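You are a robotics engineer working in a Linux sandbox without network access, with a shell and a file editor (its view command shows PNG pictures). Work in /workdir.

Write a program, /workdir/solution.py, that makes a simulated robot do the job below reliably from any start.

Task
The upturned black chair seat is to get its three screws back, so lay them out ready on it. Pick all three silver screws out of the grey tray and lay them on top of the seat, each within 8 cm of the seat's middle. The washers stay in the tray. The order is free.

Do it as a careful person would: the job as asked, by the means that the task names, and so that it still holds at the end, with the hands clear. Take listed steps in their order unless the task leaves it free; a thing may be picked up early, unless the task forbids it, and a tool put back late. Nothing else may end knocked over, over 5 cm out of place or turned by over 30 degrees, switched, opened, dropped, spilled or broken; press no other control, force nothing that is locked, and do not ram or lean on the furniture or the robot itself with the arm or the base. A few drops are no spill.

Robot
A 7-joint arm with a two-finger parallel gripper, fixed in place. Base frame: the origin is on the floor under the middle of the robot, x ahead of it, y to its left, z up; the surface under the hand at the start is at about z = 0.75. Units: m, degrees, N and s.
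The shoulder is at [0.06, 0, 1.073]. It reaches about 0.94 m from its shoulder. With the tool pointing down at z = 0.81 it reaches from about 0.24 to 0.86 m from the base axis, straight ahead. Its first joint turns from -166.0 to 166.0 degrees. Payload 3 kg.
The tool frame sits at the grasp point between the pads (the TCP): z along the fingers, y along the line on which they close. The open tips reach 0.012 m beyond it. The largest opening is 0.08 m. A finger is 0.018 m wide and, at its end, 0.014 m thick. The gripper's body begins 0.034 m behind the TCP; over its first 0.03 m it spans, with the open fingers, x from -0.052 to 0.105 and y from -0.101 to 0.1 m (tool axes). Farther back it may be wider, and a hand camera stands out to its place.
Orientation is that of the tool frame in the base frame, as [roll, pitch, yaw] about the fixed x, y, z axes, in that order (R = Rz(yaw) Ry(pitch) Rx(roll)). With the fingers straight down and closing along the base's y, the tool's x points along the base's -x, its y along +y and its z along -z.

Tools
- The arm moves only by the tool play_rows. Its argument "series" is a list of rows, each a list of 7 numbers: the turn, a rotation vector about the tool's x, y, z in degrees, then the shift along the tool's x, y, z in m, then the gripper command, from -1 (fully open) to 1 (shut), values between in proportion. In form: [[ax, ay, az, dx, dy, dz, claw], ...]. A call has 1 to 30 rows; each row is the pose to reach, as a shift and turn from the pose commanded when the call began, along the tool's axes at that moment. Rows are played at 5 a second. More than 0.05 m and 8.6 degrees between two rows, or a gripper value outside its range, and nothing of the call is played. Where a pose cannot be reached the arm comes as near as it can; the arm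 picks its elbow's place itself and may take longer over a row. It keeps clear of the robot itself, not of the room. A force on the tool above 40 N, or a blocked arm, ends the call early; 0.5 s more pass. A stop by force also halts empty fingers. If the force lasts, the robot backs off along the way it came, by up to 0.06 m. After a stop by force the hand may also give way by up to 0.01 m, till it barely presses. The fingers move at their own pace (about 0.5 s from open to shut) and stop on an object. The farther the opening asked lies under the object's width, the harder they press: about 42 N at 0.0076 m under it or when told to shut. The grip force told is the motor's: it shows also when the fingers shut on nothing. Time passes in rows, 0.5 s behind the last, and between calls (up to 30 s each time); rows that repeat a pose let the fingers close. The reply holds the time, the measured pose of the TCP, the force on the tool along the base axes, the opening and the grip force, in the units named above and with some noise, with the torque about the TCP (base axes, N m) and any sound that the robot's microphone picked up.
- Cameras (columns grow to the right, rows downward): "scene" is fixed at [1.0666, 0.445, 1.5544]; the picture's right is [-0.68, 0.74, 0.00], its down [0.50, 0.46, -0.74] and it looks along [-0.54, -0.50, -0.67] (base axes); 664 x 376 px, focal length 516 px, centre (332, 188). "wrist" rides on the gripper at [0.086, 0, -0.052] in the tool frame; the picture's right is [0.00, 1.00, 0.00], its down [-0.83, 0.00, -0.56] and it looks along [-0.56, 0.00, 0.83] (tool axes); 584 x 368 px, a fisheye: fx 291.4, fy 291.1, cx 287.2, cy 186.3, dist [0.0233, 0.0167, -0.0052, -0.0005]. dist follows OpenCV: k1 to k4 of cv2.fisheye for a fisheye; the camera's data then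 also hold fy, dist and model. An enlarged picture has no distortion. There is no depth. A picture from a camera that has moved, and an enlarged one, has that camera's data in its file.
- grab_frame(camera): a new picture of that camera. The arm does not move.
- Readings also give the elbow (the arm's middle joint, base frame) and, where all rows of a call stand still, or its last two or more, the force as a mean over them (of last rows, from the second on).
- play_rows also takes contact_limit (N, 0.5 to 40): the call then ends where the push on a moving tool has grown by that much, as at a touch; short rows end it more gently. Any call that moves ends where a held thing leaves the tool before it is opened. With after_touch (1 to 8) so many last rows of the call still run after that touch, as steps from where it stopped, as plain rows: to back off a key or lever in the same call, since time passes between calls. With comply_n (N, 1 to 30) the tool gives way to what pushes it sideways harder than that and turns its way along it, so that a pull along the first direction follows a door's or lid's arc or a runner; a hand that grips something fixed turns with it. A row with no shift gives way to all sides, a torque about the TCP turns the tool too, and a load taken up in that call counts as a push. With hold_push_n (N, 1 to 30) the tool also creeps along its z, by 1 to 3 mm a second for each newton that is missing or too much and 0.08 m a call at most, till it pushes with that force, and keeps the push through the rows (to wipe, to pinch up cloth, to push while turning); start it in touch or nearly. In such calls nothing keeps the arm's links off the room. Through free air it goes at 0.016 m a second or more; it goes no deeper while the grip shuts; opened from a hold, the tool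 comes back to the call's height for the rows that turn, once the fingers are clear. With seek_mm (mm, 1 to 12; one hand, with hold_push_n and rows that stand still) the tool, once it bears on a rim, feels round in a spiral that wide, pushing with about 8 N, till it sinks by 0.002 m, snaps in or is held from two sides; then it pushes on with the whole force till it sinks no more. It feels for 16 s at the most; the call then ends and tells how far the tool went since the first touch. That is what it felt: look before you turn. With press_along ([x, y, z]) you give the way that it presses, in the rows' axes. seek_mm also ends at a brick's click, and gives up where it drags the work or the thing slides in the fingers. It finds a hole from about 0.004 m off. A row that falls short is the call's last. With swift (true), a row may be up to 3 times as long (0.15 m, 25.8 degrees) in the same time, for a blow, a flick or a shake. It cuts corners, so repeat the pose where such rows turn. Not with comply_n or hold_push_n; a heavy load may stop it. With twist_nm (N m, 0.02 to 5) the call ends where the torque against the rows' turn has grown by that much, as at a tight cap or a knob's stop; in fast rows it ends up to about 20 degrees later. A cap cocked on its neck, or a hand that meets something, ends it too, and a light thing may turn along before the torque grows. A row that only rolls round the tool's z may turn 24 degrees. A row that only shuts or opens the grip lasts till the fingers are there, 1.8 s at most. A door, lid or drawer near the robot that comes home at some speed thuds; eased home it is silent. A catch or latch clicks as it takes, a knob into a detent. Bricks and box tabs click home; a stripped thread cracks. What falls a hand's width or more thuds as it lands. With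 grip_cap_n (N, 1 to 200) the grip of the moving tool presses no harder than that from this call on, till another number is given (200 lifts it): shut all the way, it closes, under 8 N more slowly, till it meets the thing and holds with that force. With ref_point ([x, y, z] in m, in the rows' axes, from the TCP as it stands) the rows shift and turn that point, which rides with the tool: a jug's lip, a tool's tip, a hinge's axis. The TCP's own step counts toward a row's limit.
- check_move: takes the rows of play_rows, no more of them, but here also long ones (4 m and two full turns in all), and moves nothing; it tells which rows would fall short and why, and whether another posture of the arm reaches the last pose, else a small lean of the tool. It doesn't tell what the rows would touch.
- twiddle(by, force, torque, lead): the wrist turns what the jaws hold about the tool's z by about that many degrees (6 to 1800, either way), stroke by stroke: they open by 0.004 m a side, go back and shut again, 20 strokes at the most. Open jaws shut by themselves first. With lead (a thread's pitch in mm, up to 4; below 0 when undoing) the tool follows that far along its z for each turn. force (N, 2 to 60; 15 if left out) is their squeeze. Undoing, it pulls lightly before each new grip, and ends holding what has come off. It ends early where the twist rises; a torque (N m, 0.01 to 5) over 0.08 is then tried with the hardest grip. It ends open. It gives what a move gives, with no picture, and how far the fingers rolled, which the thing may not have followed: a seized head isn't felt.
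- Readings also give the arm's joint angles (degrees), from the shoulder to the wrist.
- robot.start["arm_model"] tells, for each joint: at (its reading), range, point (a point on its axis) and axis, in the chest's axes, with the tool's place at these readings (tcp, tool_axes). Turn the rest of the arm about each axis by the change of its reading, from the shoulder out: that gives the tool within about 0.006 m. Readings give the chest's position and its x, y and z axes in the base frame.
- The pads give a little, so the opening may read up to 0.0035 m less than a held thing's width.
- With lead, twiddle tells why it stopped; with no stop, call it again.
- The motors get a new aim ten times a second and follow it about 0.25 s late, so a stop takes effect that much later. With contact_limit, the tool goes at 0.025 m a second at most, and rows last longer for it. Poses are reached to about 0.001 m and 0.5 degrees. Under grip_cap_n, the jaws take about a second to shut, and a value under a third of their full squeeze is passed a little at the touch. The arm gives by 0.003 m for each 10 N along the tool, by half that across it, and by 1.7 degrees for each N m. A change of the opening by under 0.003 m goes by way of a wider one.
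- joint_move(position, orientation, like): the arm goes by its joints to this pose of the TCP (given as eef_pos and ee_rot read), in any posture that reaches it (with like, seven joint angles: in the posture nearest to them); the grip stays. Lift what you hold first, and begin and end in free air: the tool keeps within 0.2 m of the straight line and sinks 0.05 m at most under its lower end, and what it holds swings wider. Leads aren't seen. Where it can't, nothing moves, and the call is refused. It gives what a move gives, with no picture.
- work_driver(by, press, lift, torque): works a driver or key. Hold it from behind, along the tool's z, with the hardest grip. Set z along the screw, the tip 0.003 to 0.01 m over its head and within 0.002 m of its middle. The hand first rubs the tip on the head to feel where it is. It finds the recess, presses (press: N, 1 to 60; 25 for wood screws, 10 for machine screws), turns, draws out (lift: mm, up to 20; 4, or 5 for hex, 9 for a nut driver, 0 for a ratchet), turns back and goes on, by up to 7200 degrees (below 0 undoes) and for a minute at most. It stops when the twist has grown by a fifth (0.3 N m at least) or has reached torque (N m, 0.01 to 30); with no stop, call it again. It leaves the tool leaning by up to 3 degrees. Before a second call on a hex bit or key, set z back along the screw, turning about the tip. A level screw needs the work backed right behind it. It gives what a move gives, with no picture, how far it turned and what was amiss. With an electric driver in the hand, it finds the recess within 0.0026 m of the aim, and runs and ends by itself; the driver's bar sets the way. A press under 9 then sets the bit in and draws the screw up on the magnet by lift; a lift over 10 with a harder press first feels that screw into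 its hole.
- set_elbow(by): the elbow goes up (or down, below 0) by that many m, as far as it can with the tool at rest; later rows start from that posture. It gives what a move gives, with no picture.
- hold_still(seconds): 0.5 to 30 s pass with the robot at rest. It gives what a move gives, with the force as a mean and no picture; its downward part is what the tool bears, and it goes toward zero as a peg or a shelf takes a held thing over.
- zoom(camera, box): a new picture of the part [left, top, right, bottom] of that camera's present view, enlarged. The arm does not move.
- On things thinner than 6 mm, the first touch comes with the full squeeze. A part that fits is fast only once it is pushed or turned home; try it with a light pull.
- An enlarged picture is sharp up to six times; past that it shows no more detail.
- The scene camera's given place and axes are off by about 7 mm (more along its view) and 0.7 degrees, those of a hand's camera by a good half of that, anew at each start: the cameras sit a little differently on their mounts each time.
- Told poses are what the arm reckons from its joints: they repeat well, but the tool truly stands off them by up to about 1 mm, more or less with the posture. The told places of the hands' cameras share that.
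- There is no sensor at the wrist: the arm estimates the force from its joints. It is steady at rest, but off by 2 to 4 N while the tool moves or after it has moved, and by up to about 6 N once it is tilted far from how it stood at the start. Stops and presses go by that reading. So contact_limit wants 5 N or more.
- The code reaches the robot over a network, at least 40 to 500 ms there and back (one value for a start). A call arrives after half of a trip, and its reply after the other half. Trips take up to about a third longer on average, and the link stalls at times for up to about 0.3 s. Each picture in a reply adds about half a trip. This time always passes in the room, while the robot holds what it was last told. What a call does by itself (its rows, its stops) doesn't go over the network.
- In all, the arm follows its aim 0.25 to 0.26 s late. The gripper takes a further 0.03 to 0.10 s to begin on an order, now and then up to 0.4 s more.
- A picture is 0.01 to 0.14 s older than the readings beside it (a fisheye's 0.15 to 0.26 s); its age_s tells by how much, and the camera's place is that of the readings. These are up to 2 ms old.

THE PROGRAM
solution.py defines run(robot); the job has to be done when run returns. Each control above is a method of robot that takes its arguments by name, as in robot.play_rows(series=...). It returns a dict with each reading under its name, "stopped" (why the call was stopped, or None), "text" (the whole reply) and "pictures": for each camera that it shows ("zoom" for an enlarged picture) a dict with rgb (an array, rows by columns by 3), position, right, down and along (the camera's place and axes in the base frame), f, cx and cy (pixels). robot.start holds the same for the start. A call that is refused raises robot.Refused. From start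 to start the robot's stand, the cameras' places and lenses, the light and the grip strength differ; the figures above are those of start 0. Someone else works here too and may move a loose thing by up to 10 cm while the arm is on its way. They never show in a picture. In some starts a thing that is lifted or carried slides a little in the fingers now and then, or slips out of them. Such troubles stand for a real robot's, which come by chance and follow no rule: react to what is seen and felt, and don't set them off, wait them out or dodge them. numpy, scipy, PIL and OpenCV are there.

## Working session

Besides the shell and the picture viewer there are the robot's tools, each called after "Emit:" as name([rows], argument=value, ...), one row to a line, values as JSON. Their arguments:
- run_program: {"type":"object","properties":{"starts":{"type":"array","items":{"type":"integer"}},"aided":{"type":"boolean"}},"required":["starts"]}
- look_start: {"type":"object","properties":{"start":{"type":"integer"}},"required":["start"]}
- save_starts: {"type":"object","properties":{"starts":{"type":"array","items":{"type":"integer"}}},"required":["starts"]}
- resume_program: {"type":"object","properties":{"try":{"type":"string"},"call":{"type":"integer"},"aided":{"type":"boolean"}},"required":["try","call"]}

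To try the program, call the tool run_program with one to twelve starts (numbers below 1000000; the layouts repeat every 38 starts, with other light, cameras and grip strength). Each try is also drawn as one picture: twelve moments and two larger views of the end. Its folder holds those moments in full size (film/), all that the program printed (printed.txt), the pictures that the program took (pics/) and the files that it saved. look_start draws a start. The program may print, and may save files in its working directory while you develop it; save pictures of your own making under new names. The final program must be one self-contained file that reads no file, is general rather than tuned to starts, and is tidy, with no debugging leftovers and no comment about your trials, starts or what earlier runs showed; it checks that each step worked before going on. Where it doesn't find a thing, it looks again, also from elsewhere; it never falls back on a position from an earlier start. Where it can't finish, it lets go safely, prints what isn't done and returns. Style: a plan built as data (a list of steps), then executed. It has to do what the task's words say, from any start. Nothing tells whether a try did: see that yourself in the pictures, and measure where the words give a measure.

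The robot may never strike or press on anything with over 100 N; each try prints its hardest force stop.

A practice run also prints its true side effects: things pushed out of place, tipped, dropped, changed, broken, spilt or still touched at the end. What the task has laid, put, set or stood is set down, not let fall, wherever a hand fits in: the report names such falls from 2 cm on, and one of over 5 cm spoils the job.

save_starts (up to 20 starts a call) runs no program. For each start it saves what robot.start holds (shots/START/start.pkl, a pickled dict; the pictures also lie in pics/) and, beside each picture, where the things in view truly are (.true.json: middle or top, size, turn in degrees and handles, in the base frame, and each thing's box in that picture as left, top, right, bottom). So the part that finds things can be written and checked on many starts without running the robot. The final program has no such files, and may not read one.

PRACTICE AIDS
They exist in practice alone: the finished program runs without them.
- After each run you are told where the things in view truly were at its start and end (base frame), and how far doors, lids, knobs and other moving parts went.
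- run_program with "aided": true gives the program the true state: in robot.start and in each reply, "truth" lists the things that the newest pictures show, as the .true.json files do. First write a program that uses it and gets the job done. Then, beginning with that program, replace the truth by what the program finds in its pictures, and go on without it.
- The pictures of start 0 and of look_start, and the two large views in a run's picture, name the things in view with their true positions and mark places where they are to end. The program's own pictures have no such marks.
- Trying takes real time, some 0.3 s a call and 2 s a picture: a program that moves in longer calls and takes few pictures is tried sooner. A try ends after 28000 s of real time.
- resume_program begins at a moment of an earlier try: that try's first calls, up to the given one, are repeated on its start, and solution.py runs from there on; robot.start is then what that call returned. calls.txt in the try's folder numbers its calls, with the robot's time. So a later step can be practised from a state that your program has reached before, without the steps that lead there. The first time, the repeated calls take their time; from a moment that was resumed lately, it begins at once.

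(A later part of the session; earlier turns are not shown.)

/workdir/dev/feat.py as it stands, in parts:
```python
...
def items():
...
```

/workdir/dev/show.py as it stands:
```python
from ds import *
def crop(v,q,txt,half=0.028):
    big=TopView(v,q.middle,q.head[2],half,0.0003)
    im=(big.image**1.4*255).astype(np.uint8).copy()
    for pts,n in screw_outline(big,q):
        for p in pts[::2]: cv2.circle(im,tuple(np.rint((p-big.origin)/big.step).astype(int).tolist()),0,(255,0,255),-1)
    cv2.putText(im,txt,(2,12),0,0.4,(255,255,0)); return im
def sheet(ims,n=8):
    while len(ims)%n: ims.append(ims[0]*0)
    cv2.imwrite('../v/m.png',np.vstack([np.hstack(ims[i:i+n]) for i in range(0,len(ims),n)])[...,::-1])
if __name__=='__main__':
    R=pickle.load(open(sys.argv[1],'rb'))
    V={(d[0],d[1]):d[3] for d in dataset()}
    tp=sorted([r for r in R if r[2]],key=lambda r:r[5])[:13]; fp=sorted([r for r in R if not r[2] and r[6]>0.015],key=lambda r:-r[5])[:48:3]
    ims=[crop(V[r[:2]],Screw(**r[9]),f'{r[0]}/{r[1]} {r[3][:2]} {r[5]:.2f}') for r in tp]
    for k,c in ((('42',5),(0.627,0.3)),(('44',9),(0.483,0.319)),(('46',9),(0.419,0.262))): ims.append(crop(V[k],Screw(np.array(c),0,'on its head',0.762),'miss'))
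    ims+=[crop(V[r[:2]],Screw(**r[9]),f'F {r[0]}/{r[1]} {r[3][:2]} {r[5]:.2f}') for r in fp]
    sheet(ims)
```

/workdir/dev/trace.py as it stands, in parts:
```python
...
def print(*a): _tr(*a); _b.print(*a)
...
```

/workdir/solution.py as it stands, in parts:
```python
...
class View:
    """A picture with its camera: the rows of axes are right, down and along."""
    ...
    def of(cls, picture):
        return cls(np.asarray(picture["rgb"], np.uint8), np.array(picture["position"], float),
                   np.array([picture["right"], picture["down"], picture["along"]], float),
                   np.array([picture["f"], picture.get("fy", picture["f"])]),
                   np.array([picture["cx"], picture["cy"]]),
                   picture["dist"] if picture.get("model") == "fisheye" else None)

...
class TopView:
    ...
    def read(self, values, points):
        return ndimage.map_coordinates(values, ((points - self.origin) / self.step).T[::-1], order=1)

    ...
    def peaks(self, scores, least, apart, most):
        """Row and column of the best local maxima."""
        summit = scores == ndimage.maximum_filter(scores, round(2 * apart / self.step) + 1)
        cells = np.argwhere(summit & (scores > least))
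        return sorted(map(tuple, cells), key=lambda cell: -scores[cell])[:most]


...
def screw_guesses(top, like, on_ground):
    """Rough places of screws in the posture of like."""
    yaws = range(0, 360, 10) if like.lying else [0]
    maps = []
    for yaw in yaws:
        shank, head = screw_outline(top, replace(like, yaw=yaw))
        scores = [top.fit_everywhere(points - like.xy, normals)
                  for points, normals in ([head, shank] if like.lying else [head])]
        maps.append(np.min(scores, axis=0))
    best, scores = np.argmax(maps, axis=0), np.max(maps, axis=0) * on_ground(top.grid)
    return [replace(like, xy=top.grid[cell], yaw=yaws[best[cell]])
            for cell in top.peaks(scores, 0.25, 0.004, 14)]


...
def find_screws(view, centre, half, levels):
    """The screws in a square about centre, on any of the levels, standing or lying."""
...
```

```bash
cd /workdir && cat dev/insp.py; echo ------; cat dev/ev.py; echo ------; cat dev/rl.py; echo ------; ls -t runs | head -20; nproc
```

```text
from rl import *
import re
rows=[]
for d in sorted(glob.glob('../runs/010_*')):
    r=d.split('/')[-1]; zs=sorted(int(f.split('/')[-1][:3]) for f in glob.glob(d+'/pics/*_zoom.json'))
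    l=[l for l in open(d+'/trace.txt') if ' inspect ' in l][-1]
    for post,xy,s in eval(l[l.index('[(')  :]): rows.append((s,r,zs[-1],xy))
rows.sort(); ims=[]
for s,r,n,xy in rows[:8]:
    v=rview(r,n,'zoom'); q=Screw(np.array(xy)-[0.01,0],0.,'lying',SEAT_Z)
    top=TopView(v,q.xy,q.head[2],0.04,0.0005,1.3)
    q=max((polish(partial(screw_fit,top),replace(q,yaw=y,xy=q.xy+[dx,0]),(0.0005,4.)) for y in (-10,0,10) for dx in (-0.002,0,0.002)),key=lambda q:q.score)
    ims.append(crop(v,q,f'{s} {q.score:.2f} '+' '.join(f'{top.fit(*p):.2f}' for p in screw_outline(top,q)),0.02))
ims=[cv2.resize(i,(190,190)) for i in ims]
sheet(ims,8)
------
from show import *
import time
ims=[];n=0;t0=time.time();k=0;W=[]
for run,i,tag,v,p,T,seat,tray in dataset():
    if tag=='hover':
        q=Screw(p,0.,'standing',0.762); top=TopView(v,p,q.head[2],0.04,0.0005,1.3); a=polish(partial(screw_fit,top),q,(0.0007,4.)); print('hover',round(a.score,2),np.round((a.xy-p)*1000,1),end='; ')
    if tag!='look': continue
    f=find_screws(v,p,0.09,resting_levels(v,tray,seat)); k+=1
    if plan_distance(p,tray.xy)<0.04:
        vis.WASHER_FIT=0.3; W.append([round(float(w.score),2) for w in find_washers(v,tray)])
    hit={}
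    for q in f:
        e=[np.linalg.norm(q.middle-t['centre']) for t in T]; j=int(np.argmin(e))
        ok=e[j]<0.005 and (q.posture=='lying')==(45<T[j]['tilt']<135) and j not in hit and (q.posture!='on its head')
        if ok: hit[j]=1;n+=1
        else: ims.append(crop(v,q,f'F {run}/{i} {q.posture[:2]} {q.score:.2f} {q.ground:.3f}'))
    for j,t in enumerate(T):
        if j not in hit and abs(np.array(t['centre'][:2])-p).max()<0.06: print('\nmiss',run,i,t['centre'],t['tilt'])
print(n,len(ims),(time.time()-t0)/k); print(W)
if ims: sheet(ims[:24])
------
import json,pickle,glob,numpy as np,cv2
from full import *
import full
def rdir(r): return glob.glob(f'/workdir/runs/{r}')[0]
def rview(r,n,cam=None,fix=True):
    d=rdir(r); f=glob.glob(f'{d}/pics/{n:03d}_{cam or "*"}.json')[0]
    j=json.load(open(f)); j['rgb']=cv2.imread(f[:-4]+'png')[...,::-1].copy()
    v=View.of(j)
    if fix and 'scene' not in f:
        c=[l for l in open(d+'/trace.txt') if ' calibrate ' in l][-1]
        sh,er=map(np.array,eval(c[c.index('[['):])); v=replace(v,position=v.position+sh).remounted(er)
    return v
def rlog(r): return pickle.load(open(rdir(r)+'/log.pkl','rb'))
def sheet(ims,n=4):
    ims=list(ims)
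    while len(ims)%n: ims.append(ims[0]*0)
    cv2.imwrite('/workdir/v/m.png',np.vstack([np.hstack(ims[i:i+n]) for i in range(0,len(ims),n)])[...,::-1])
def crop(v,q,txt,half=0.028):
    big=TopView(v,q.middle,q.head[2],half,0.0003)
    im=(big.image**1.4*255).astype(np.uint8).copy()
    for pts,n in screw_outline(big,q):
        for p in pts[::2]: cv2.circle(im,tuple(np.rint((p-big.origin)/big.step).astype(int).tolist()),0,(255,0,255),-1)
    cv2.putText(im,txt,(2,12),0,0.4,(255,255,0)); return im
def trayviews(r,c):
    out=[]
    for f in sorted(glob.glob(f'/workdir/runs/{r}/pics/*_zoom.json')):
        j=json.load(open(f)); p=np.array(j['position']); a=np.array(j['along'])
        hit=p[:2]+a[:2]*(0.762-p[2])/a[2]
        if p[2]>0.93 and np.linalg.norm(hit-c)<0.05: out.append(int(f.split('/')[-1].split('_')[0]))
    return out
def traytile(r,n,c,det=True):
    v=rview(r,n,'zoom'); t=TopView(v,np.array(c),0.768,0.085,0.0005)
    im=(t.image**1.5*255).astype(np.uint8).copy()
    if det:
        tray=find_tray(v,np.array(c),0.02,0.001); seat=Place(np.array(c)+[0.328,-0.318],0.0)
        for q in find_screws(v,tray.xy,0.09,resting_levels(v,tray,seat)):
            print(r,n,q.posture,np.round(tray.own(q.xy),3),round(q.yaw),q.ground,round(q.score,2))
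            for pts,_ in screw_outline(t,q):
                for p in pts[::2]: cv2.circle(im,tuple(np.rint((p-t.origin)/t.step).astype(int).tolist()),0,(255,0,255),-1)
    im=im[::-1][50:-50].copy(); cv2.putText(im,f'{r[-3:]} {n}',(2,12),0,0.45,(255,255,0)); return im
------
023_start1010
022_start1011
022_start1008
022_start1007
022_start1005
022_start1002
022_start1010
022_start1001
022_start1012
022_start1004
022_start1009
022_start1003
022_start1006
021_start142
021_start146
021_start143
021_start145
021_start141
021_start144
020_start125
2
```

```bash
cd /workdir && ls runs/022_start1010 runs/023_start1010 && ls runs/022_start1010/pics | head -60 && cat runs/022_start1010/calls.txt | head -30 && cat dev/full.py && cat runs/023_start1010/trace.txt | cut -c1-220 | head -50
```

```text
runs/022_start1010:
calls.txt
film
film.png
pics
printed.txt
solution.py

runs/023_start1010:
calls.txt
film
film.png
log.pkl
pics
printed.txt
solution.py
trace.txt
000_scene.json
000_scene.png
000_wrist.json
000_wrist.png
001_scene.json
001_scene.png
004_wrist.json
004_wrist.png
006_wrist.json
006_wrist.png
009_wrist.json
009_wrist.png
011_wrist.json
011_wrist.png
012_scene.json
012_scene.png
015_zoom.json
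015_zoom.png
020_zoom.json
020_zoom.png
032_scene.json
032_scene.png
040_wrist.json
040_wrist.png
041_scene.json
041_scene.png
044_zoom.json
044_zoom.png
048_zoom.json
048_zoom.png
052_zoom.json
052_zoom.png
057_zoom.json
057_zoom.png
069_scene.json
069_scene.png
077_wrist.json
077_wrist.png
078_scene.json
078_scene.png
081_zoom.json
081_zoom.png
085_zoom.json
085_zoom.png
088_zoom.json
088_zoom.png
093_zoom.json
093_zoom.png
104_scene.json
104_scene.png
111_wrist.json
111_wrist.png
112_scene.json
112_scene.png
115_zoom.json
115_zoom.png
118_zoom.json
118_zoom.png
122_zoom.json
122_zoom.png
1 0.1 s grab_frame
2 5.6 s play_rows
3 5.9 s grab_frame
4 9.5 s play_rows
5 9.8 s grab_frame
6 12.6 s play_rows
7 12.9 s grab_frame
8 16.5 s play_rows
9 16.7 s grab_frame
10 18.2 s grab_frame
11 19.2 s check_move
12 22.6 s play_rows
13 22.8 s zoom
14 31.9 s check_move
15 33.8 s play_rows
16 35.2 s play_rows
17 35.4 s zoom
18 40.3 s play_rows
19 41.3 s play_rows
20 43.2 s play_rows
21 45.1 s play_rows
22 47.1 s play_rows
23 50.2 s play_rows
24 50.4 s check_move
25 53.8 s play_rows
26 54.0 s grab_frame
27 57.7 s play_rows
28 60.3 s play_rows
29 62.1 s play_rows
30 63.8 s play_rows
"""Take the three screws out of the tray and lay them on the middle of the chair seat.

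Things are found by matching their outlines to the edges in top-down views made
from the camera pictures. The job is a list of steps; each step checks its own
result, and after a setback the list is built anew from what is still to do.
"""
from collections import deque, namedtuple
from contextlib import suppress
from dataclasses import dataclass, replace
from functools import partial
from itertools import chain, combinations, product

import cv2
import numpy as np
from scipy import ndimage, optimize
from scipy.spatial.transform import Rotation

# The things (m). Outlines are given about each thing's own middle.
TABLE_Z = 0.75
SEAT_Z = TABLE_Z + 0.08
SEAT_OUTLINE = np.array([
    (-0.235, 0.12), (-0.225, 0.175), (-0.195, 0.215), (-0.15, 0.232), (0.0, 0.225),
    (0.19, 0.2), (0.23, 0.18), (0.248, 0.14), (0.247, 0.0), (0.226, -0.16),
    (0.208, -0.207), (0.165, -0.227), (0.0, -0.234), (-0.17, -0.23), (-0.22, -0.205),
    (-0.24, -0.16), (-0.248, -0.02)])
SEAT_TAPES = np.array([(-0.187, 0.182), (-0.064, 0.181), (0.061, 0.174),
                       (-0.205, -0.194), (-0.077, -0.199), (0.045, -0.199)])
TAPE_RADIUS = 0.012
SEAT_BULGE = ((TABLE_Z + 0.017, TABLE_Z + 0.04), (-0.004, 0.012))  # heights, and the side's overhang at each
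TRAY_FLOOR_Z = TABLE_Z + 0.012
TRAY_RIM_Z = TABLE_Z + 0.04
TRAY_RIM = np.array([0.088, 0.061])  # half sizes
TRAY_MOUTH = np.array([0.071, 0.044])
TRAY_FLOOR = np.array([0.068, 0.041])
SCREW_COUNT = 3
SCREW_LENGTH = 0.026
HEAD_RADIUS = 0.0055
SHANK_RADIUS = 0.003
TIP_TO_HEAD = 0.023
SHANK_PROFILE = ((0.0, 0.0027), (0.0216, 0.0027))  # distance from the tip, radius
HEAD_PROFILE = ((0.0216, 0.0047), (0.0225, 0.0055), (0.0234, 0.0053), (0.0248, 0.0042), (0.0257, 0.0025))
WASHER_RADII = (0.009, 0.0032)
WASHER_HEIGHT = 0.0016

# The hand (m), in the tool frame.
FULL_OPENING = 0.08
WRIST_RANGE = (-108, 200)  # degrees of yaw from the arm's bearing
TIP_REACH = 0.012
FINGER_HALF_WIDTH = 0.009
PAD_REACH = np.array([0.008, 0.013])  # the usable half size of the shut fingers' end
FINGER_PROFILE = ((-0.02, -0.005), (0.026, 0.014))  # z, and a finger's thickness at each
BODY_PROFILE = ((-0.052, -0.1), (-0.052, -0.07), (-0.052, -0.043), (-0.033, -0.034), (0.0, -0.034),
                (0.033, -0.034), (0.055, -0.043), (0.08, -0.043), (0.105, -0.043), (0.105, -0.07))
BODY_POINTS = np.array([(x, y, z) for x, z in BODY_PROFILE for y in np.linspace(-0.101, 0.101, 9)])

# How the job is done.
GRIP_FORCE = 20.0
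TOUCH_FORCE = 6.0
TRAVEL_Z = SEAT_Z + 0.06
CARRY_Z = SEAT_Z + 0.045
OVERVIEW_Z = TABLE_Z + 0.4
LOOK_TURNS = (0, 40, -35, 75)
LOOK_HALF_WIDTH = 0.09
FARTHEST_LOOK = 0.84
RUN_IN = 0.035
LEAST_ROOM = 0.0005
RELEASE_GAP = 0.004
LAY_LEAN = 20.0
SLOTS = ((-0.006, -0.04), (-0.006, -0.004), (-0.006, 0.032))  # from the seat's middle
SPOT_HALF_SIZE = np.array([0.036, 0.03])
SPOT_RADIUS = 0.05
GOAL_RADIUS = 0.058
MOST_SETBACKS = 18

# Patches of table that the wrist camera is checked on (mm).
PATCH_HALF = 15
PATCH_REACH = 30

# The least outline fits and picture contrasts that count as a find.
SEAT_FIT = 0.33
TRAY_FIT = 0.5
WASHER_FIT = 0.65
SCREW_FIT = {"standing": 0.55, "lying": 0.38}
CROSS_CONTRAST = 0.06
SHANK_BRIGHTNESS = 0.2
SHANK_WARMTH = 0.018
THREAD_CONTRAST = 0.004


class Setback(Exception):
    """A step did not have its result."""


class OutOfReach(Setback):
    """The arm cannot take the pose."""


class Cramped(Setback):
    """The fingers have no room round a screw, but it can be drawn into the open."""


class Slipped(Setback):
    """The screw has left the fingers."""


# ---------------------------------------------------------------- geometry

def at_height(points, z):
    """The same places on the floor plan, at height z."""
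    flat = np.asarray(points, float)[..., :2]
    return np.concatenate([flat, np.full(flat.shape[:-1] + (1,), z)], axis=-1)


def plan_distance(a, b):
    return np.linalg.norm(np.asarray(a)[..., :2] - np.asarray(b)[..., :2], axis=-1)


def turned(points, yaw):
    c, s = np.cos(np.radians(yaw)), np.sin(np.radians(yaw))
    return np.asarray(points) @ np.array([[c, s], [-s, c]])


def rectangle(half):
    return half * np.array([(1, 1), (-1, 1), (-1, -1), (1, -1)])


def circle(radius, count=24):
    angles = np.linspace(0, 2 * np.pi, count, endpoint=False)
    return radius * np.c_[np.cos(angles), np.sin(angles)]


def hull(points):
    order = cv2.convexHull(np.float32(1000 * points), returnPoints=False)
    return points[order.ravel()]


def outside_by(polygon, points):
    """How far the points lie outside a convex polygon; below zero inside."""
    sides = np.roll(polygon, -1, axis=0) - polygon
    normals = np.c_[sides[:, 1], -sides[:, 0]] / np.linalg.norm(sides, axis=1)[:, None]
    normals *= np.sign(normals[0] @ (polygon[0] - polygon.mean(axis=0)))
    return (np.asarray(points)[..., :2] @ normals.T - (normals * polygon).sum(axis=1)).max(axis=-1)


def edge_samples(polygon, spacing):
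    """Evenly spaced points round a polygon, and the doubled angle of the normal at each."""
    corners = np.append(polygon @ [1, 1j], polygon[0] @ [1, 1j])
    sides = np.diff(corners)
    run = np.r_[0, np.cumsum(abs(sides))]
    marks = np.arange(spacing / 2, run[-1], spacing)
    side = np.searchsorted(run, marks) - 1
    way = sides[side] / abs(sides[side])
    points = corners[side] + way * (marks - run[side])
    return np.c_[points.real, points.imag], -way ** 2


@dataclass(frozen=True)
class Place:
    """Where a thing is on the floor plan, and how well its outline matched there."""
    xy: np.ndarray
    yaw: float = 0.0
    score: float = 0.0

    def put(self, outline):
        return self.xy + turned(outline, self.yaw)

    def own(self, points):
        """Points in the thing's own axes."""
        return turned(points - self.xy, -self.yaw)


def if_it_fits(place, least):
    return place if place.score >= least else None


@dataclass(frozen=True)
class Screw:
    """A screw whose head is at xy: "standing" on its tip, or "lying" and pointing along yaw."""
    xy: np.ndarray
    yaw: float
    posture: str
    ground: float
    score: float = 0.0

    @property
    def lying(self):
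        return self.posture == "lying"

    @property
    def head(self):
        return at_height(self.xy, self.ground + (HEAD_RADIUS if self.lying else TIP_TO_HEAD))

    @property
    def top(self):
        return at_height(self.xy, self.ground + (2 * HEAD_RADIUS if self.lying else SCREW_LENGTH))

    @property
    def axis(self):
        """The way from the head to the tip."""
        dip = (HEAD_RADIUS - SHANK_RADIUS) / TIP_TO_HEAD if self.lying else 1.0
        return at_height(turned([np.sqrt(1 - dip ** 2), 0], self.yaw), -dip)

    @property
    def tip(self):
        return self.head + TIP_TO_HEAD * self.axis

    @property
    def middle(self):
        return self.tip - SCREW_LENGTH / 2 * self.axis

    @property
    def spine(self):
        return np.linspace(self.head, self.tip, 7)

    def surface(self, profile):
        """Rings of points on the shank or the head."""
        axis = self.axis
        across = at_height(turned([0, 1], self.yaw), 0)
        ring = circle(1.0) @ np.array([across, np.cross(axis, across)])
        return np.vstack([self.tip - along * axis + radius * ring for along, radius in profile])


# ---------------------------------------------------------------- pictures

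@dataclass(frozen=True)
class View:
    """A picture with its camera: the rows of axes are right, down and along."""
    rgb: np.ndarray
    position: np.ndarray
    axes: np.ndarray
    focal: np.ndarray
    centre: np.ndarray
    fisheye: object

    @classmethod
    def of(cls, picture):
        return cls(np.asarray(picture["rgb"], np.uint8), np.array(picture["position"], float),
                   np.array([picture["right"], picture["down"], picture["along"]], float),
                   np.array([picture["f"], picture.get("fy", picture["f"])]),
                   np.array([picture["cx"], picture["cy"]]),
                   picture["dist"] if picture.get("model") == "fisheye" else None)

    def remounted(self, error):
        """The view with the camera shifted and turned along its own axes."""
        return replace(self, position=self.position + error[:3] @ self.axes,
                       axes=Rotation.from_rotvec(error[3:]).as_matrix() @ self.axes)

    def pixels(self, points):
        local = (points - self.position) @ self.axes.T
        flat = local[..., :2] / np.maximum(local[..., 2:], 1e-3)
        if self.fisheye is not None:
            radius = np.maximum(np.linalg.norm(flat, axis=-1, keepdims=True), 1e-9)
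            angle = np.arctan(radius)
            flat = flat / radius * angle * np.polyval([*self.fisheye[::-1], 1], angle ** 2)
        return self.centre + self.focal * flat

    def colours(self, points):
        """The colours at rows of points."""
        pixels = np.float32(self.pixels(points) - 0.5)
        return np.sqrt(cv2.remap(self.rgb, pixels, None, cv2.INTER_LINEAR) / 255 + 1e-4)

    def cast(self, points, z):
        """Where the lines of sight through the points meet the level z."""
        rays = points - self.position
        return self.position[:2] + rays[..., :2] * (z - self.position[2]) / rays[..., 2:]


class TopView:
    """A square of the level z as seen in a view, with the direction of its edges."""

    def __init__(self, view, centre, z, half, step, blur=1.0):
        self.view, self.z, self.step = view, z, step
        self.origin = np.asarray(centre)[:2] - half
        ticks = np.arange(round(2 * half / step) + 1) * step
        self.grid = self.origin + np.stack(np.meshgrid(ticks, ticks), axis=-1)
        pixels = np.float32(view.pixels(at_height(self.grid, z)) - 0.5)
        self.seen = ((pixels > 0) & (pixels < np.array(view.rgb.shape[1::-1]) - 1)).all(axis=-1)
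        light = np.sqrt(np.float32(view.rgb) / 255)
        shrink = view.focal[0] * step / np.linalg.norm(at_height(centre, z) - view.position)
        if shrink > 1:
            light = cv2.GaussianBlur(light, (0, 0), shrink / 2)
        self.image = cv2.remap(light, pixels, None, cv2.INTER_LINEAR, borderMode=cv2.BORDER_REPLICATE)
        self.edges = self._edges(blur)

    def _edges(self, blur):
        """Per pixel, the doubled angle of the gradient; its size nears 1 on a clear edge."""
        smooth = cv2.GaussianBlur(self.image, (0, 0), blur)
        slope = cv2.Sobel(smooth, -1, 1, 0) + 1j * cv2.Sobel(smooth, -1, 0, 1)
        energy = (abs(slope) ** 2).sum(axis=-1)
        grain = np.median(energy[self.seen]) if self.seen.any() else 0.0
        return self.seen * (slope ** 2).sum(axis=-1) / (energy + 4 * grain + 1e-4)

    def read(self, values, points):
        return ndimage.map_coordinates(values, ((points - self.origin) / self.step).T[::-1], order=1)

    def fit(self, points, normals):
        """How well an outline agrees with the edges, from -1 to 1."""
        return float((self.read(self.edges, points) * normals.conj()).real.mean())

    def fit_everywhere(self, offsets, normals):
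        """The same for the outline put about each pixel in turn."""
        cells = np.rint(offsets / self.step).astype(int)
        reach = abs(cells).max()
        kernel = np.zeros((2 * reach + 1,) * 2, complex)
        np.add.at(kernel, (cells[:, 1] + reach, cells[:, 0] + reach), normals / len(normals))
        return sum(cv2.filter2D(np.float32(part(self.edges)), -1, np.float32(part(kernel)),
                                borderType=cv2.BORDER_CONSTANT) for part in (np.real, np.imag))

    def peaks(self, scores, least, apart, most):
        """Row and column of the best local maxima."""
        summit = scores == ndimage.maximum_filter(scores, round(2 * apart / self.step) + 1)
        cells = np.argwhere(summit & (scores > least))
        return sorted(map(tuple, cells), key=lambda cell: -scores[cell])[:most]


def polish(fit, guess, steps):
    """Climb from guess (a Place or a Screw) to the xy and yaw that fit best."""
    def moved(change):
        return replace(guess, xy=guess.xy + change[:2] * steps[0], yaw=guess.yaw + change[2] * steps[1])

    best = optimize.minimize(
        lambda change: -fit(moved(change)), np.zeros(3), method="Nelder-Mead",
        options={"initial_simplex": np.vstack([np.zeros(3), np.eye(3)]),
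                 "xatol": 0.15, "fatol": 0.005, "maxfev": 60})
    return replace(moved(best.x), score=-best.fun)


def join(samples):
    return tuple(np.concatenate(part) for part in zip(*samples))


def locate(top, parts, yaws):
    """The best place for a thing whose parts, of equal weight, are (level polygons, height)."""
    def outline(place):
        samples = [join(edge_samples(top.view.cast(at_height(place.put(polygon), z), top.z), top.step)
                        for polygon in polygons) for polygons, z in parts]
        share = np.mean([len(points) for points, _ in samples])
        return join((points, normals * share / len(points)) for points, normals in samples)

    centre = top.grid.mean(axis=(0, 1))
    best = Place(centre, score=-1.0)
    for yaw in yaws:
        points, normals = outline(Place(centre, yaw))
        scores = top.fit_everywhere(points - centre, normals)
        cell = np.unravel_index(scores.argmax(), scores.shape)
        if scores[cell] > best.score:
            best = Place(top.grid[cell], yaw, scores[cell])
< truncated lines 455-1077 >
...   return view

    def _screws_in(self, view, point):
        """All the screws about the point, and those of them that still have to be laid."""
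        screws = find_screws(view, point, LOOK_HALF_WIDTH, resting_levels(view, self.tray, self.seat))
        laid = self._laid_among(screws)
        loose = [screw for screw in screws if not any(screw is other for other in laid)]
        self.leads = [lead for lead in self.leads if plan_distance(lead, point) > 0.05]
        self.leads += [screw.xy for screw in loose if screw.ground != TRAY_FLOOR_Z]
        return screws, loose

    def _laid_among(self, screws):
        """The screws that lie where they were set down, near enough to the seat's middle."""
        free = [screw for screw in screws if screw.lying and screw.ground == SEAT_Z
                and plan_distance(screw.middle, self.seat.xy) < GOAL_RADIUS]
        laid = []
        for offset in self.laid:
            gaps = [plan_distance(screw.middle, self.seat.put(offset)) for screw in free]
            if gaps and min(gaps) < 0.018:
                laid.append(free.pop(np.argmin(gaps)))
        return laid

    def _search_points(self):
        """A grid along the way from the tray to the seat, nearest first to where a screw was lost."""
        run = self.seat.xy - self.tray.xy
        length = np.linalg.norm(run)
        grid = product(np.linspace(-0.1, length + 0.1, round(length / 0.11) + 3), (0, -0.12, 0.12))
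        points = self.tray.xy + turned(list(grid), bearing(run))
        start = self.tray.xy if self.lost_at is None else self.lost_at
        return sorted(points, key=lambda point: plan_distance(point, start))

    def _grasp_near(self, point):
        """Look at the point, or into the tray if the point is in it. Gives the best grasp in reach, or None.

        Raises Cramped where a screw first has to be drawn into the open.
        """
        washers = []
        if outside_by(self.tray.put(rectangle(TRAY_MOUTH)), point) < 0:
            view, point = self._tray_view(self.setbacks), self.tray.xy
            washers = find_washers(view, self.tray)
            self.washer_count = self.washer_count or len(washers)
        else:
            view = self._close_view(point, self.setbacks)
        screws, loose = self._screws_in(view, point)
        grasps = ranked_grasps(loose, screws, washers, self.tray, self.seat, self.failed)
        for grasp in grasps[:5] + grasps[5::len(grasps) // 25 + 1]:
            if self.arm.reaches(grasp.hover, grasp.entry, grasp.pose):
                return grasp
        for drag in ranked_drags(loose, screws, self.tray, self.seat, self.failed)[:60:6]:
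            if self.arm.reaches(drag.press.hover, drag.press.pose, drag.end.pose):
                self.drag = drag
                raise Cramped("the fingers have no room round the screw")
        return None

    def find_screw(self):
        """Choose the next screw: where one was seen or lost, in the tray, or round about."""
        for point in [*self.leads, self.tray.xy, *self._search_points()]:
            with suppress(OutOfReach):
                self.grasp = self._grasp_near(point)
                if self.grasp:
                    return
        raise Setback("no screw to be seen that the fingers can get at")

    # Picking

    def draw_out(self):
        """Draw a cramped screw along under the fingertips; the next look shows what came of it."""
        arm, drag, self.drag = self.arm, self.drag, None
        self.failed.append(drag.press)
        arm.travel(drag.press.hover)
        arm.set_opening(0.0)
        highest_z = drag.press.pose.position[2] + 0.003
        touched = arm.feel_down([drag.press.pose.raised(-0.007)], highest_z)
        if not touched or arm.pose.position[2] > highest_z:
            raise Setback("the screw was not felt at its height")
        pressing = arm.pose.raised(-0.0005)
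        arm.follow([pressing, pressing.shifted(drag.shift)], stride=0.003, contact_limit=2 * TOUCH_FORCE)
        arm.rise()

    def approach(self):
        """Hover over the screw and see that it is still there, unless two looks have agreed on it."""
        screw = self.grasp.screw
        self.arm.opening = self.grasp.opening
        self.arm.travel(self.grasp.hover)
        self.arm.set_opening(self.grasp.opening)
        if any(plan_distance(screw.middle, other.middle) < 0.003 for other in self.doubted):
            return
        if not still_there(self.eyes.wrist_enlarged(0.5, 0.3), screw):
            self.doubted.append(screw)
            raise Setback("the screw is not where it was seen")

    def grip(self):
        arm, grasp = self.arm, self.grasp
        least_z = grasp.pose.position[2] + 0.002
        touched = arm.feel_down([grasp.entry, grasp.pose], least_z)
        if arm.pose.position[2] > least_z:
            self._abandon("the fingers met something on their way in")
        if touched:
            arm.move(arm.pose.raised(0.0007))
        arm.shut()
        if not SHANK_RADIUS < arm.width < grasp.size + 0.004:
            arm.set_opening(grasp.opening)
            self._abandon("the fingers did not close on one screw")
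        arm.holding = True
        self.leads = [lead for lead in self.leads if plan_distance(lead, grasp.screw.xy) > 0.008]
        self.on_seat = [other for other in self.on_seat if plan_distance(other.xy, grasp.screw.xy) > 0.008]

    def _abandon(self, reason):
        self.failed.append(self.grasp)
        self.lift()
        raise Setback(reason)

    def lift(self):
        """Back out the way the fingers came in. The arm tells if the screw is lost on the way."""
        if self.arm.pose.position[2] < self.grasp.entry.position[2]:
            self.arm.move(self.grasp.entry.raised(0.002), stride=0.008)
        self.arm.rise()

    # Laying

    def _lands_at(self, pose):
        """Where the screw's middle comes to lie when the hand goes down from this pose."""
        screw = self.grasp.screw
        offset = pose.axes @ self.grasp.in_hand(screw.middle) if screw.lying else np.array([-0.006, 0, 0])
        return (pose.position + offset)[:2]

    def _laying_pose(self):
        """Over a free spot in reach. An upright screw leans, with its tip away from the robot."""
        grasp = self.grasp
        pitch = 0.0 if grasp.screw.lying else np.clip(grasp.pose.pitch - LAY_LEAN, -LAY_LEAN, 0)
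        centred = Pose(np.zeros(3), 90.0 if grasp.size == SCREW_LENGTH else 0.0, pitch)
        spots = free_spots(self.seat, self.on_seat)
        while len(spots):
            pose = centred._replace(position=at_height(spots[0] - self._lands_at(centred), CARRY_Z))
            if self.arm.reaches(pose, pose.at(SEAT_Z + TIP_REACH)):
                return pose
            spots = spots[np.hypot(*spots.T) < np.hypot(*spots[0]) - 0.005]
        raise OutOfReach("the seat's middle is out of reach")

    def carry(self):
        """Bring the screw over the open table and the seat's near side; follow the seat if it has been moved."""
        if outside_by(self.seat.put(hull(SEAT_OUTLINE)), self.arm.pose.position) > 0:
            before_seat = self.seat.xy - turned([0.35, 0], bearing(self.seat.xy))
            self.arm.travel(Pose(at_height(before_seat, CARRY_Z), 0.0, 0.0))
        for _ in range(3):
            self.arm.travel(self._laying_pose())
            seen = if_it_fits(find_seat(self.eyes.scene(), self.seat.xy, 0.15), SEAT_FIT)
            if not seen or plan_distance(seen.xy, self.seat.xy) < 0.015:
                return
            self.on_seat += [replace(screw, xy=seen.put(self.seat.own(screw.xy))) for screw in self.on_seat]
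            self.seat = seen

    def lay(self):
        """Down to the touch; an upright screw is then tipped over its point before the fingers open."""
        arm, grasp = self.arm, self.grasp
        spot = self._lands_at(arm.pose)
        highest_z = SEAT_Z + SCREW_LENGTH + TIP_REACH
        if not arm.feel_down([arm.pose.at(SEAT_Z)], highest_z) or arm.pose.position[2] > highest_z:
            raise Setback("the seat was not felt at its height")
        arm.holding = False
        self.laid.append(self.seat.own(spot))
        tipping = [] if grasp.screw.lying else tipping_poses(
            arm.pose, grasp.pose.pitch - arm.pose.pitch, grasp.in_hand(grasp.screw.head)[2])
        arm.follow(tipping or [arm.pose.raised(0.0015)], contact_limit=2 * TOUCH_FORCE)
        arm.set_opening(arm.width + 0.009)
        arm.rise()

    def inspect(self):
        """See that every screw set down so far lies there, within reach of the seat's middle."""
        expected = len(self.laid)
        for attempt in range(3):
            view = self._close_view(self.seat.xy, attempt)
            self.on_seat, loose = self._screws_in(view, self.seat.xy)
            laid = self._laid_among(self.on_seat)
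            if len(laid) == expected or len(self.on_seat) >= expected:
                break
        self.laid = [self.seat.own(screw.middle[:2]) for screw in laid]
        if len(laid) < expected:
            self.lost_at = self.seat.xy
            raise Setback("a screw does not lie where it should")

    # Ending

    def check_washers(self):
        """Count the washers in the tray, from up to three sides."""
        self.washers_kept = any(len(find_washers(self._tray_view(attempt), self.tray)) >= self.washer_count
                                for attempt in range(3))

    def withdraw(self):
        self.arm.travel_open(self.arm.pose.at(max(self.arm.pose.position[2], SEAT_Z + 0.2)))

    def note(self, trouble):
        self.setbacks += 1
        if isinstance(trouble, Slipped):
            self.lost_at = self.arm.pose.position[:2]
            self.leads.insert(0, self.lost_at)

    def let_go(self):
        """Set down what is held, right below the hand, and draw back."""
        with suppress(Setback, self.arm.robot.Refused):
            if self.arm.holding:
                self.arm.feel_down([self.arm.pose.at(TABLE_Z)], np.inf)
                self.arm.set_opening(self.grasp.opening)
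        with suppress(Setback, self.arm.robot.Refused):
            self.withdraw()


Step = namedtuple("Step", "name action")

SURVEY = Step("find the tray and the seat", Job.survey)
CALIBRATE = Step("check the wrist camera", Job.calibrate)
OVERVIEW = Step("measure the seat and the tray", Job.overview)
DRAW_OUT = Step("draw a screw into the open", Job.draw_out)
PICK = [Step("find a screw", Job.find_screw),
        Step("approach the screw", Job.approach),
        Step("grip the screw", Job.grip),
        Step("lift the screw", Job.lift)]
PLACE = [Step("carry the screw to the seat", Job.carry),
         Step("lay the screw down", Job.lay)]
INSPECT = [OVERVIEW, Step("inspect the screws on the seat", Job.inspect)]
FINISH = [Step("check the washers", Job.check_washers), *INSPECT, Step("withdraw", Job.withdraw)]


def build_plan(job):
    """The steps that are still to do."""
    to_lay = SCREW_COUNT - len(job.laid)
    if job.arm.holding:
        plan, to_lay = PLACE + INSPECT, to_lay - 1
    elif job.drag:
        plan = [DRAW_OUT]
    else:
        plan = [SURVEY] * (not (job.tray and job.seat)) + [CALIBRATE] * (not job.calibrated) + [OVERVIEW]
    return plan + (PICK + PLACE + INSPECT) * to_lay + FINISH


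def run(robot):
    job = Job(robot)
    plan = build_plan(job)
    while plan:
        step = plan.pop(0)
        try:
            step.action(job)
        except (Setback, robot.Refused) as trouble:
            print(f"Setback in '{step.name}': {trouble}")
            job.note(trouble)
            if job.setbacks > MOST_SETBACKS:
                job.let_go()
                print(f"Not done: {len(job.laid)} of {SCREW_COUNT} screws are laid; gave up at '{step.name}'.")
                return
            plan = build_plan(job)
    distances = ", ".join(f"{100 * np.hypot(*offset):.1f}" for offset in job.laid)
    print(f"{len(job.laid)} screws lie on the seat, {distances} cm from its middle.")
    if not job.washers_kept:
        print("Not done: fewer washers are to be seen in the tray than at first.")
[1 survey 2s tcp [0.45  0.026 1.022] w 0.0800] tray=[0.507 0.355] -0 0.70 seat=[0.829 0.039] -0 0.67 shift=[0. 0.]
[7 calibrate 0s tcp [0.547 0.355 0.94 ] w 0.0800] [[0.00118, 0.00097, 0.0], [-0.00466, -0.00015, 0.00172, 0.0006, 5e-05, -0.00247]]
[10 overview 1s tcp [0.555 0.111 1.15 ] w 0.0800] tray=[0.499 0.349] 0 0.71 seat=[0.827 0.036] 0 0.72 shift=[-0.002 -0.003]
[14 find_screw 7s tcp [0.539 0.349 0.889] w 0.0800] standing [0.4951 0.3554 0.775 ] yaw 2 s 0.94 grasp yaw 0 p 0 open 0.024 size 0.011 cost -4.5
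[17 approach 0s tcp [0.494 0.356 0.846] w 0.0238] 
[20 grip 0s tcp [0.495 0.356 0.787] w 0.0104] 
[22 lift 0s tcp [0.495 0.356 0.875] w 0.0104] 
[26 carry 1s tcp [ 0.827 -0.004  0.875] w 0.0104] tray=[0.499 0.35 ] -0 0.85 seat=[0.827 0.036] 0 0.72 shift=[-0.002 -0.003]
[30 lay 0s tcp [ 0.817 -0.004  0.891] w 0.0192] 
[33 overview 1s tcp [0.553 0.11  1.15 ] w 0.0800] tray=[0.499 0.349] -0 0.70 seat=[0.826 0.037] -0 0.72 shift=[-0.002 -0.002]
[36 inspect 1s tcp [0.826 0.037 0.955] w 0.0800] [('ly', [0.822, -0.003], 0.64)]
[40 find_screw 6s tcp [0.54  0.35  0.889] w 0.0800] standing [0.5151 0.345  0.775 ] yaw 4 s 0.88 grasp yaw 20 p 0 open 0.024 size 0.011 cost -4.4
[43 approach 0s tcp [0.516 0.345 0.845] w 0.0238] 
[46 grip 0s tcp [0.515 0.345 0.787] w 0.0103] 
[48 lift 0s tcp [0.515 0.345 0.876] w 0.0103] 
[52 carry 1s tcp [0.826 0.032 0.874] w 0.0103] tray=[0.499 0.35 ] 0 0.86 seat=[0.826 0.037] -0 0.72 shift=[-0.002 -0.002]
[56 lay 0s tcp [0.816 0.032 0.891] w 0.0192] 
[59 overview 1s tcp [0.551 0.11  1.15 ] w 0.0796] tray=[0.499 0.349] -0 0.70 seat=[0.827 0.036] 0 0.71 shift=[-0.002 -0.003]
[62 inspect 1s tcp [0.826 0.036 0.954] w 0.0796] [('ly', [0.823, 0.033], 0.63), ('ly', [0.821, -0.003], 0.4)]
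[66 find_screw 5s tcp [0.539 0.348 0.887] w 0.0796] standing [0.4754 0.3553 0.775 ] yaw 5 s 0.90 grasp yaw 20 p 0 open 0.024 size 0.011 cost -4.5
[69 approach 0s tcp [0.476 0.355 0.845] w 0.0236] 
[72 grip 0s tcp [0.476 0.354 0.788] w 0.0103] 
[74 lift 0s tcp [0.475 0.355 0.875] w 0.0103] 
[78 carry 1s tcp [0.827 0.067 0.875] w 0.0103] tray=[0.499 0.35 ] 0 0.86 seat=[0.827 0.036] 0 0.71 shift=[-0.002 -0.003]
[82 lay 0s tcp [0.817 0.066 0.89 ] w 0.0190] 
[85 overview 1s tcp [0.55  0.106 1.15 ] w 0.0800] tray=[0.499 0.349] -0 0.70 seat=[0.827 0.036] 0 0.71 shift=[-0.002 -0.003]
[91 inspect 3s tcp [0.827 0.036 0.955] w 0.0800] [('ly', [0.823, 0.068], 0.82), ('ly', [0.823, -0.002], 0.78), ('ly', [0.822, 0.033], 0.75)]
[94 check_washers 1s tcp [0.538 0.348 0.891] w 0.0800] 
[97 overview 2s tcp [0.551 0.108 1.15 ] w 0.0800] tray=[0.499 0.349] 0 0.70 seat=[0.827 0.036] 0 0.71 shift=[-0.001 -0.002]
[100 inspect 2s tcp [0.827 0.037 0.955] w 0.0800] [('ly', [0.824, -0.002], 0.66), ('ly', [0.824, 0.033], 0.65), ('ly', [0.824, 0.068], 0.6)]
[101 withdraw 0s tcp [0.827 0.038 1.03 ] w 0.0800] 
3 screws lie on the seat, 3.9, 0.5, 3.2 cm from its middle.
```

```bash
cd /workdir/dev && cat > apart.py <<'EOF'
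import sys, json, glob, time, importlib.util, numpy as np, cv2
src=open('/workdir/solution.py').read()
def load(name,text):
    import types
    m=types.ModuleType(name); sys.modules[name]=m; exec(compile(text,name,'exec'),m.__dict__); return m
A=load('A',src)
B=load('B',src.replace('top.peaks(scores, 0.25, 0.004, 14)','top.peaks(scores, 0.25, 0.002, 20)'))
tot={'A':0,'B':0}; tt={'A':0,'B':0}; n=0
for d in sorted(glob.glob('/workdir/runs/02[23]_*')):
    line=[]
    for f in sorted(glob.glob(d+'/pics/*_zoom.json')):
        j=json.load(open(f)); p=np.array(j['position']); a=np.array(j['along'])
        hit=p[:2]+a[:2]*(0.83-p[2])/a[2]
        if hit[0]<0.68 or p[2]<0.96: continue
        j['rgb']=cv2.imread(f[:-4]+'png')[...,::-1].copy()
        c=[]
        for k,m in (('A',A),('B',B)):
            t=time.time()
            s=m.find_screws(m.View.of(j),hit,0.09,[(m.SEAT_Z,lambda q: np.ones(q.shape[:-1],bool))])
            tt[k]+=time.time()-t; tot[k]+=len(s); c.append(len(s))
        n+=1; line.append(f'{c[0]}/{c[1]}')
    print(d[-13:],*line,flush=True)
print(n,tot,{k:round(v/n,2) for k,v in tt.items()})
EOF
python apart.py
```

```text
022_start1001 1/1 2/2 3/3 3/3
022_start1002 1/1 2/2 3/3 3/3
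022_start1003 1/1 2/2 3/3 3/3
022_start1004 1/1 2/2 3/3 3/3
022_start1005 1/1 2/2 3/3 3/3
022_start1006 1/1 2/2 3/3 3/3
022_start1007 1/1 2/2 3/3 3/3
022_start1008 1/1 2/2 3/3 3/3
022_start1009 1/1 2/2 3/3 3/3
022_start1010 1/1 1/1 2/2 2/2 3/3 3/3 3/3 3/3
022_start1011 1/1 2/2 3/3 3/3
022_start1012 1/1 2/2 3/3 3/3
023_start1010 0/1 2/2 3/3 3/3 3/3
57 {'A': 128, 'B': 129} {'A': 1.45, 'B': 1.79}
```

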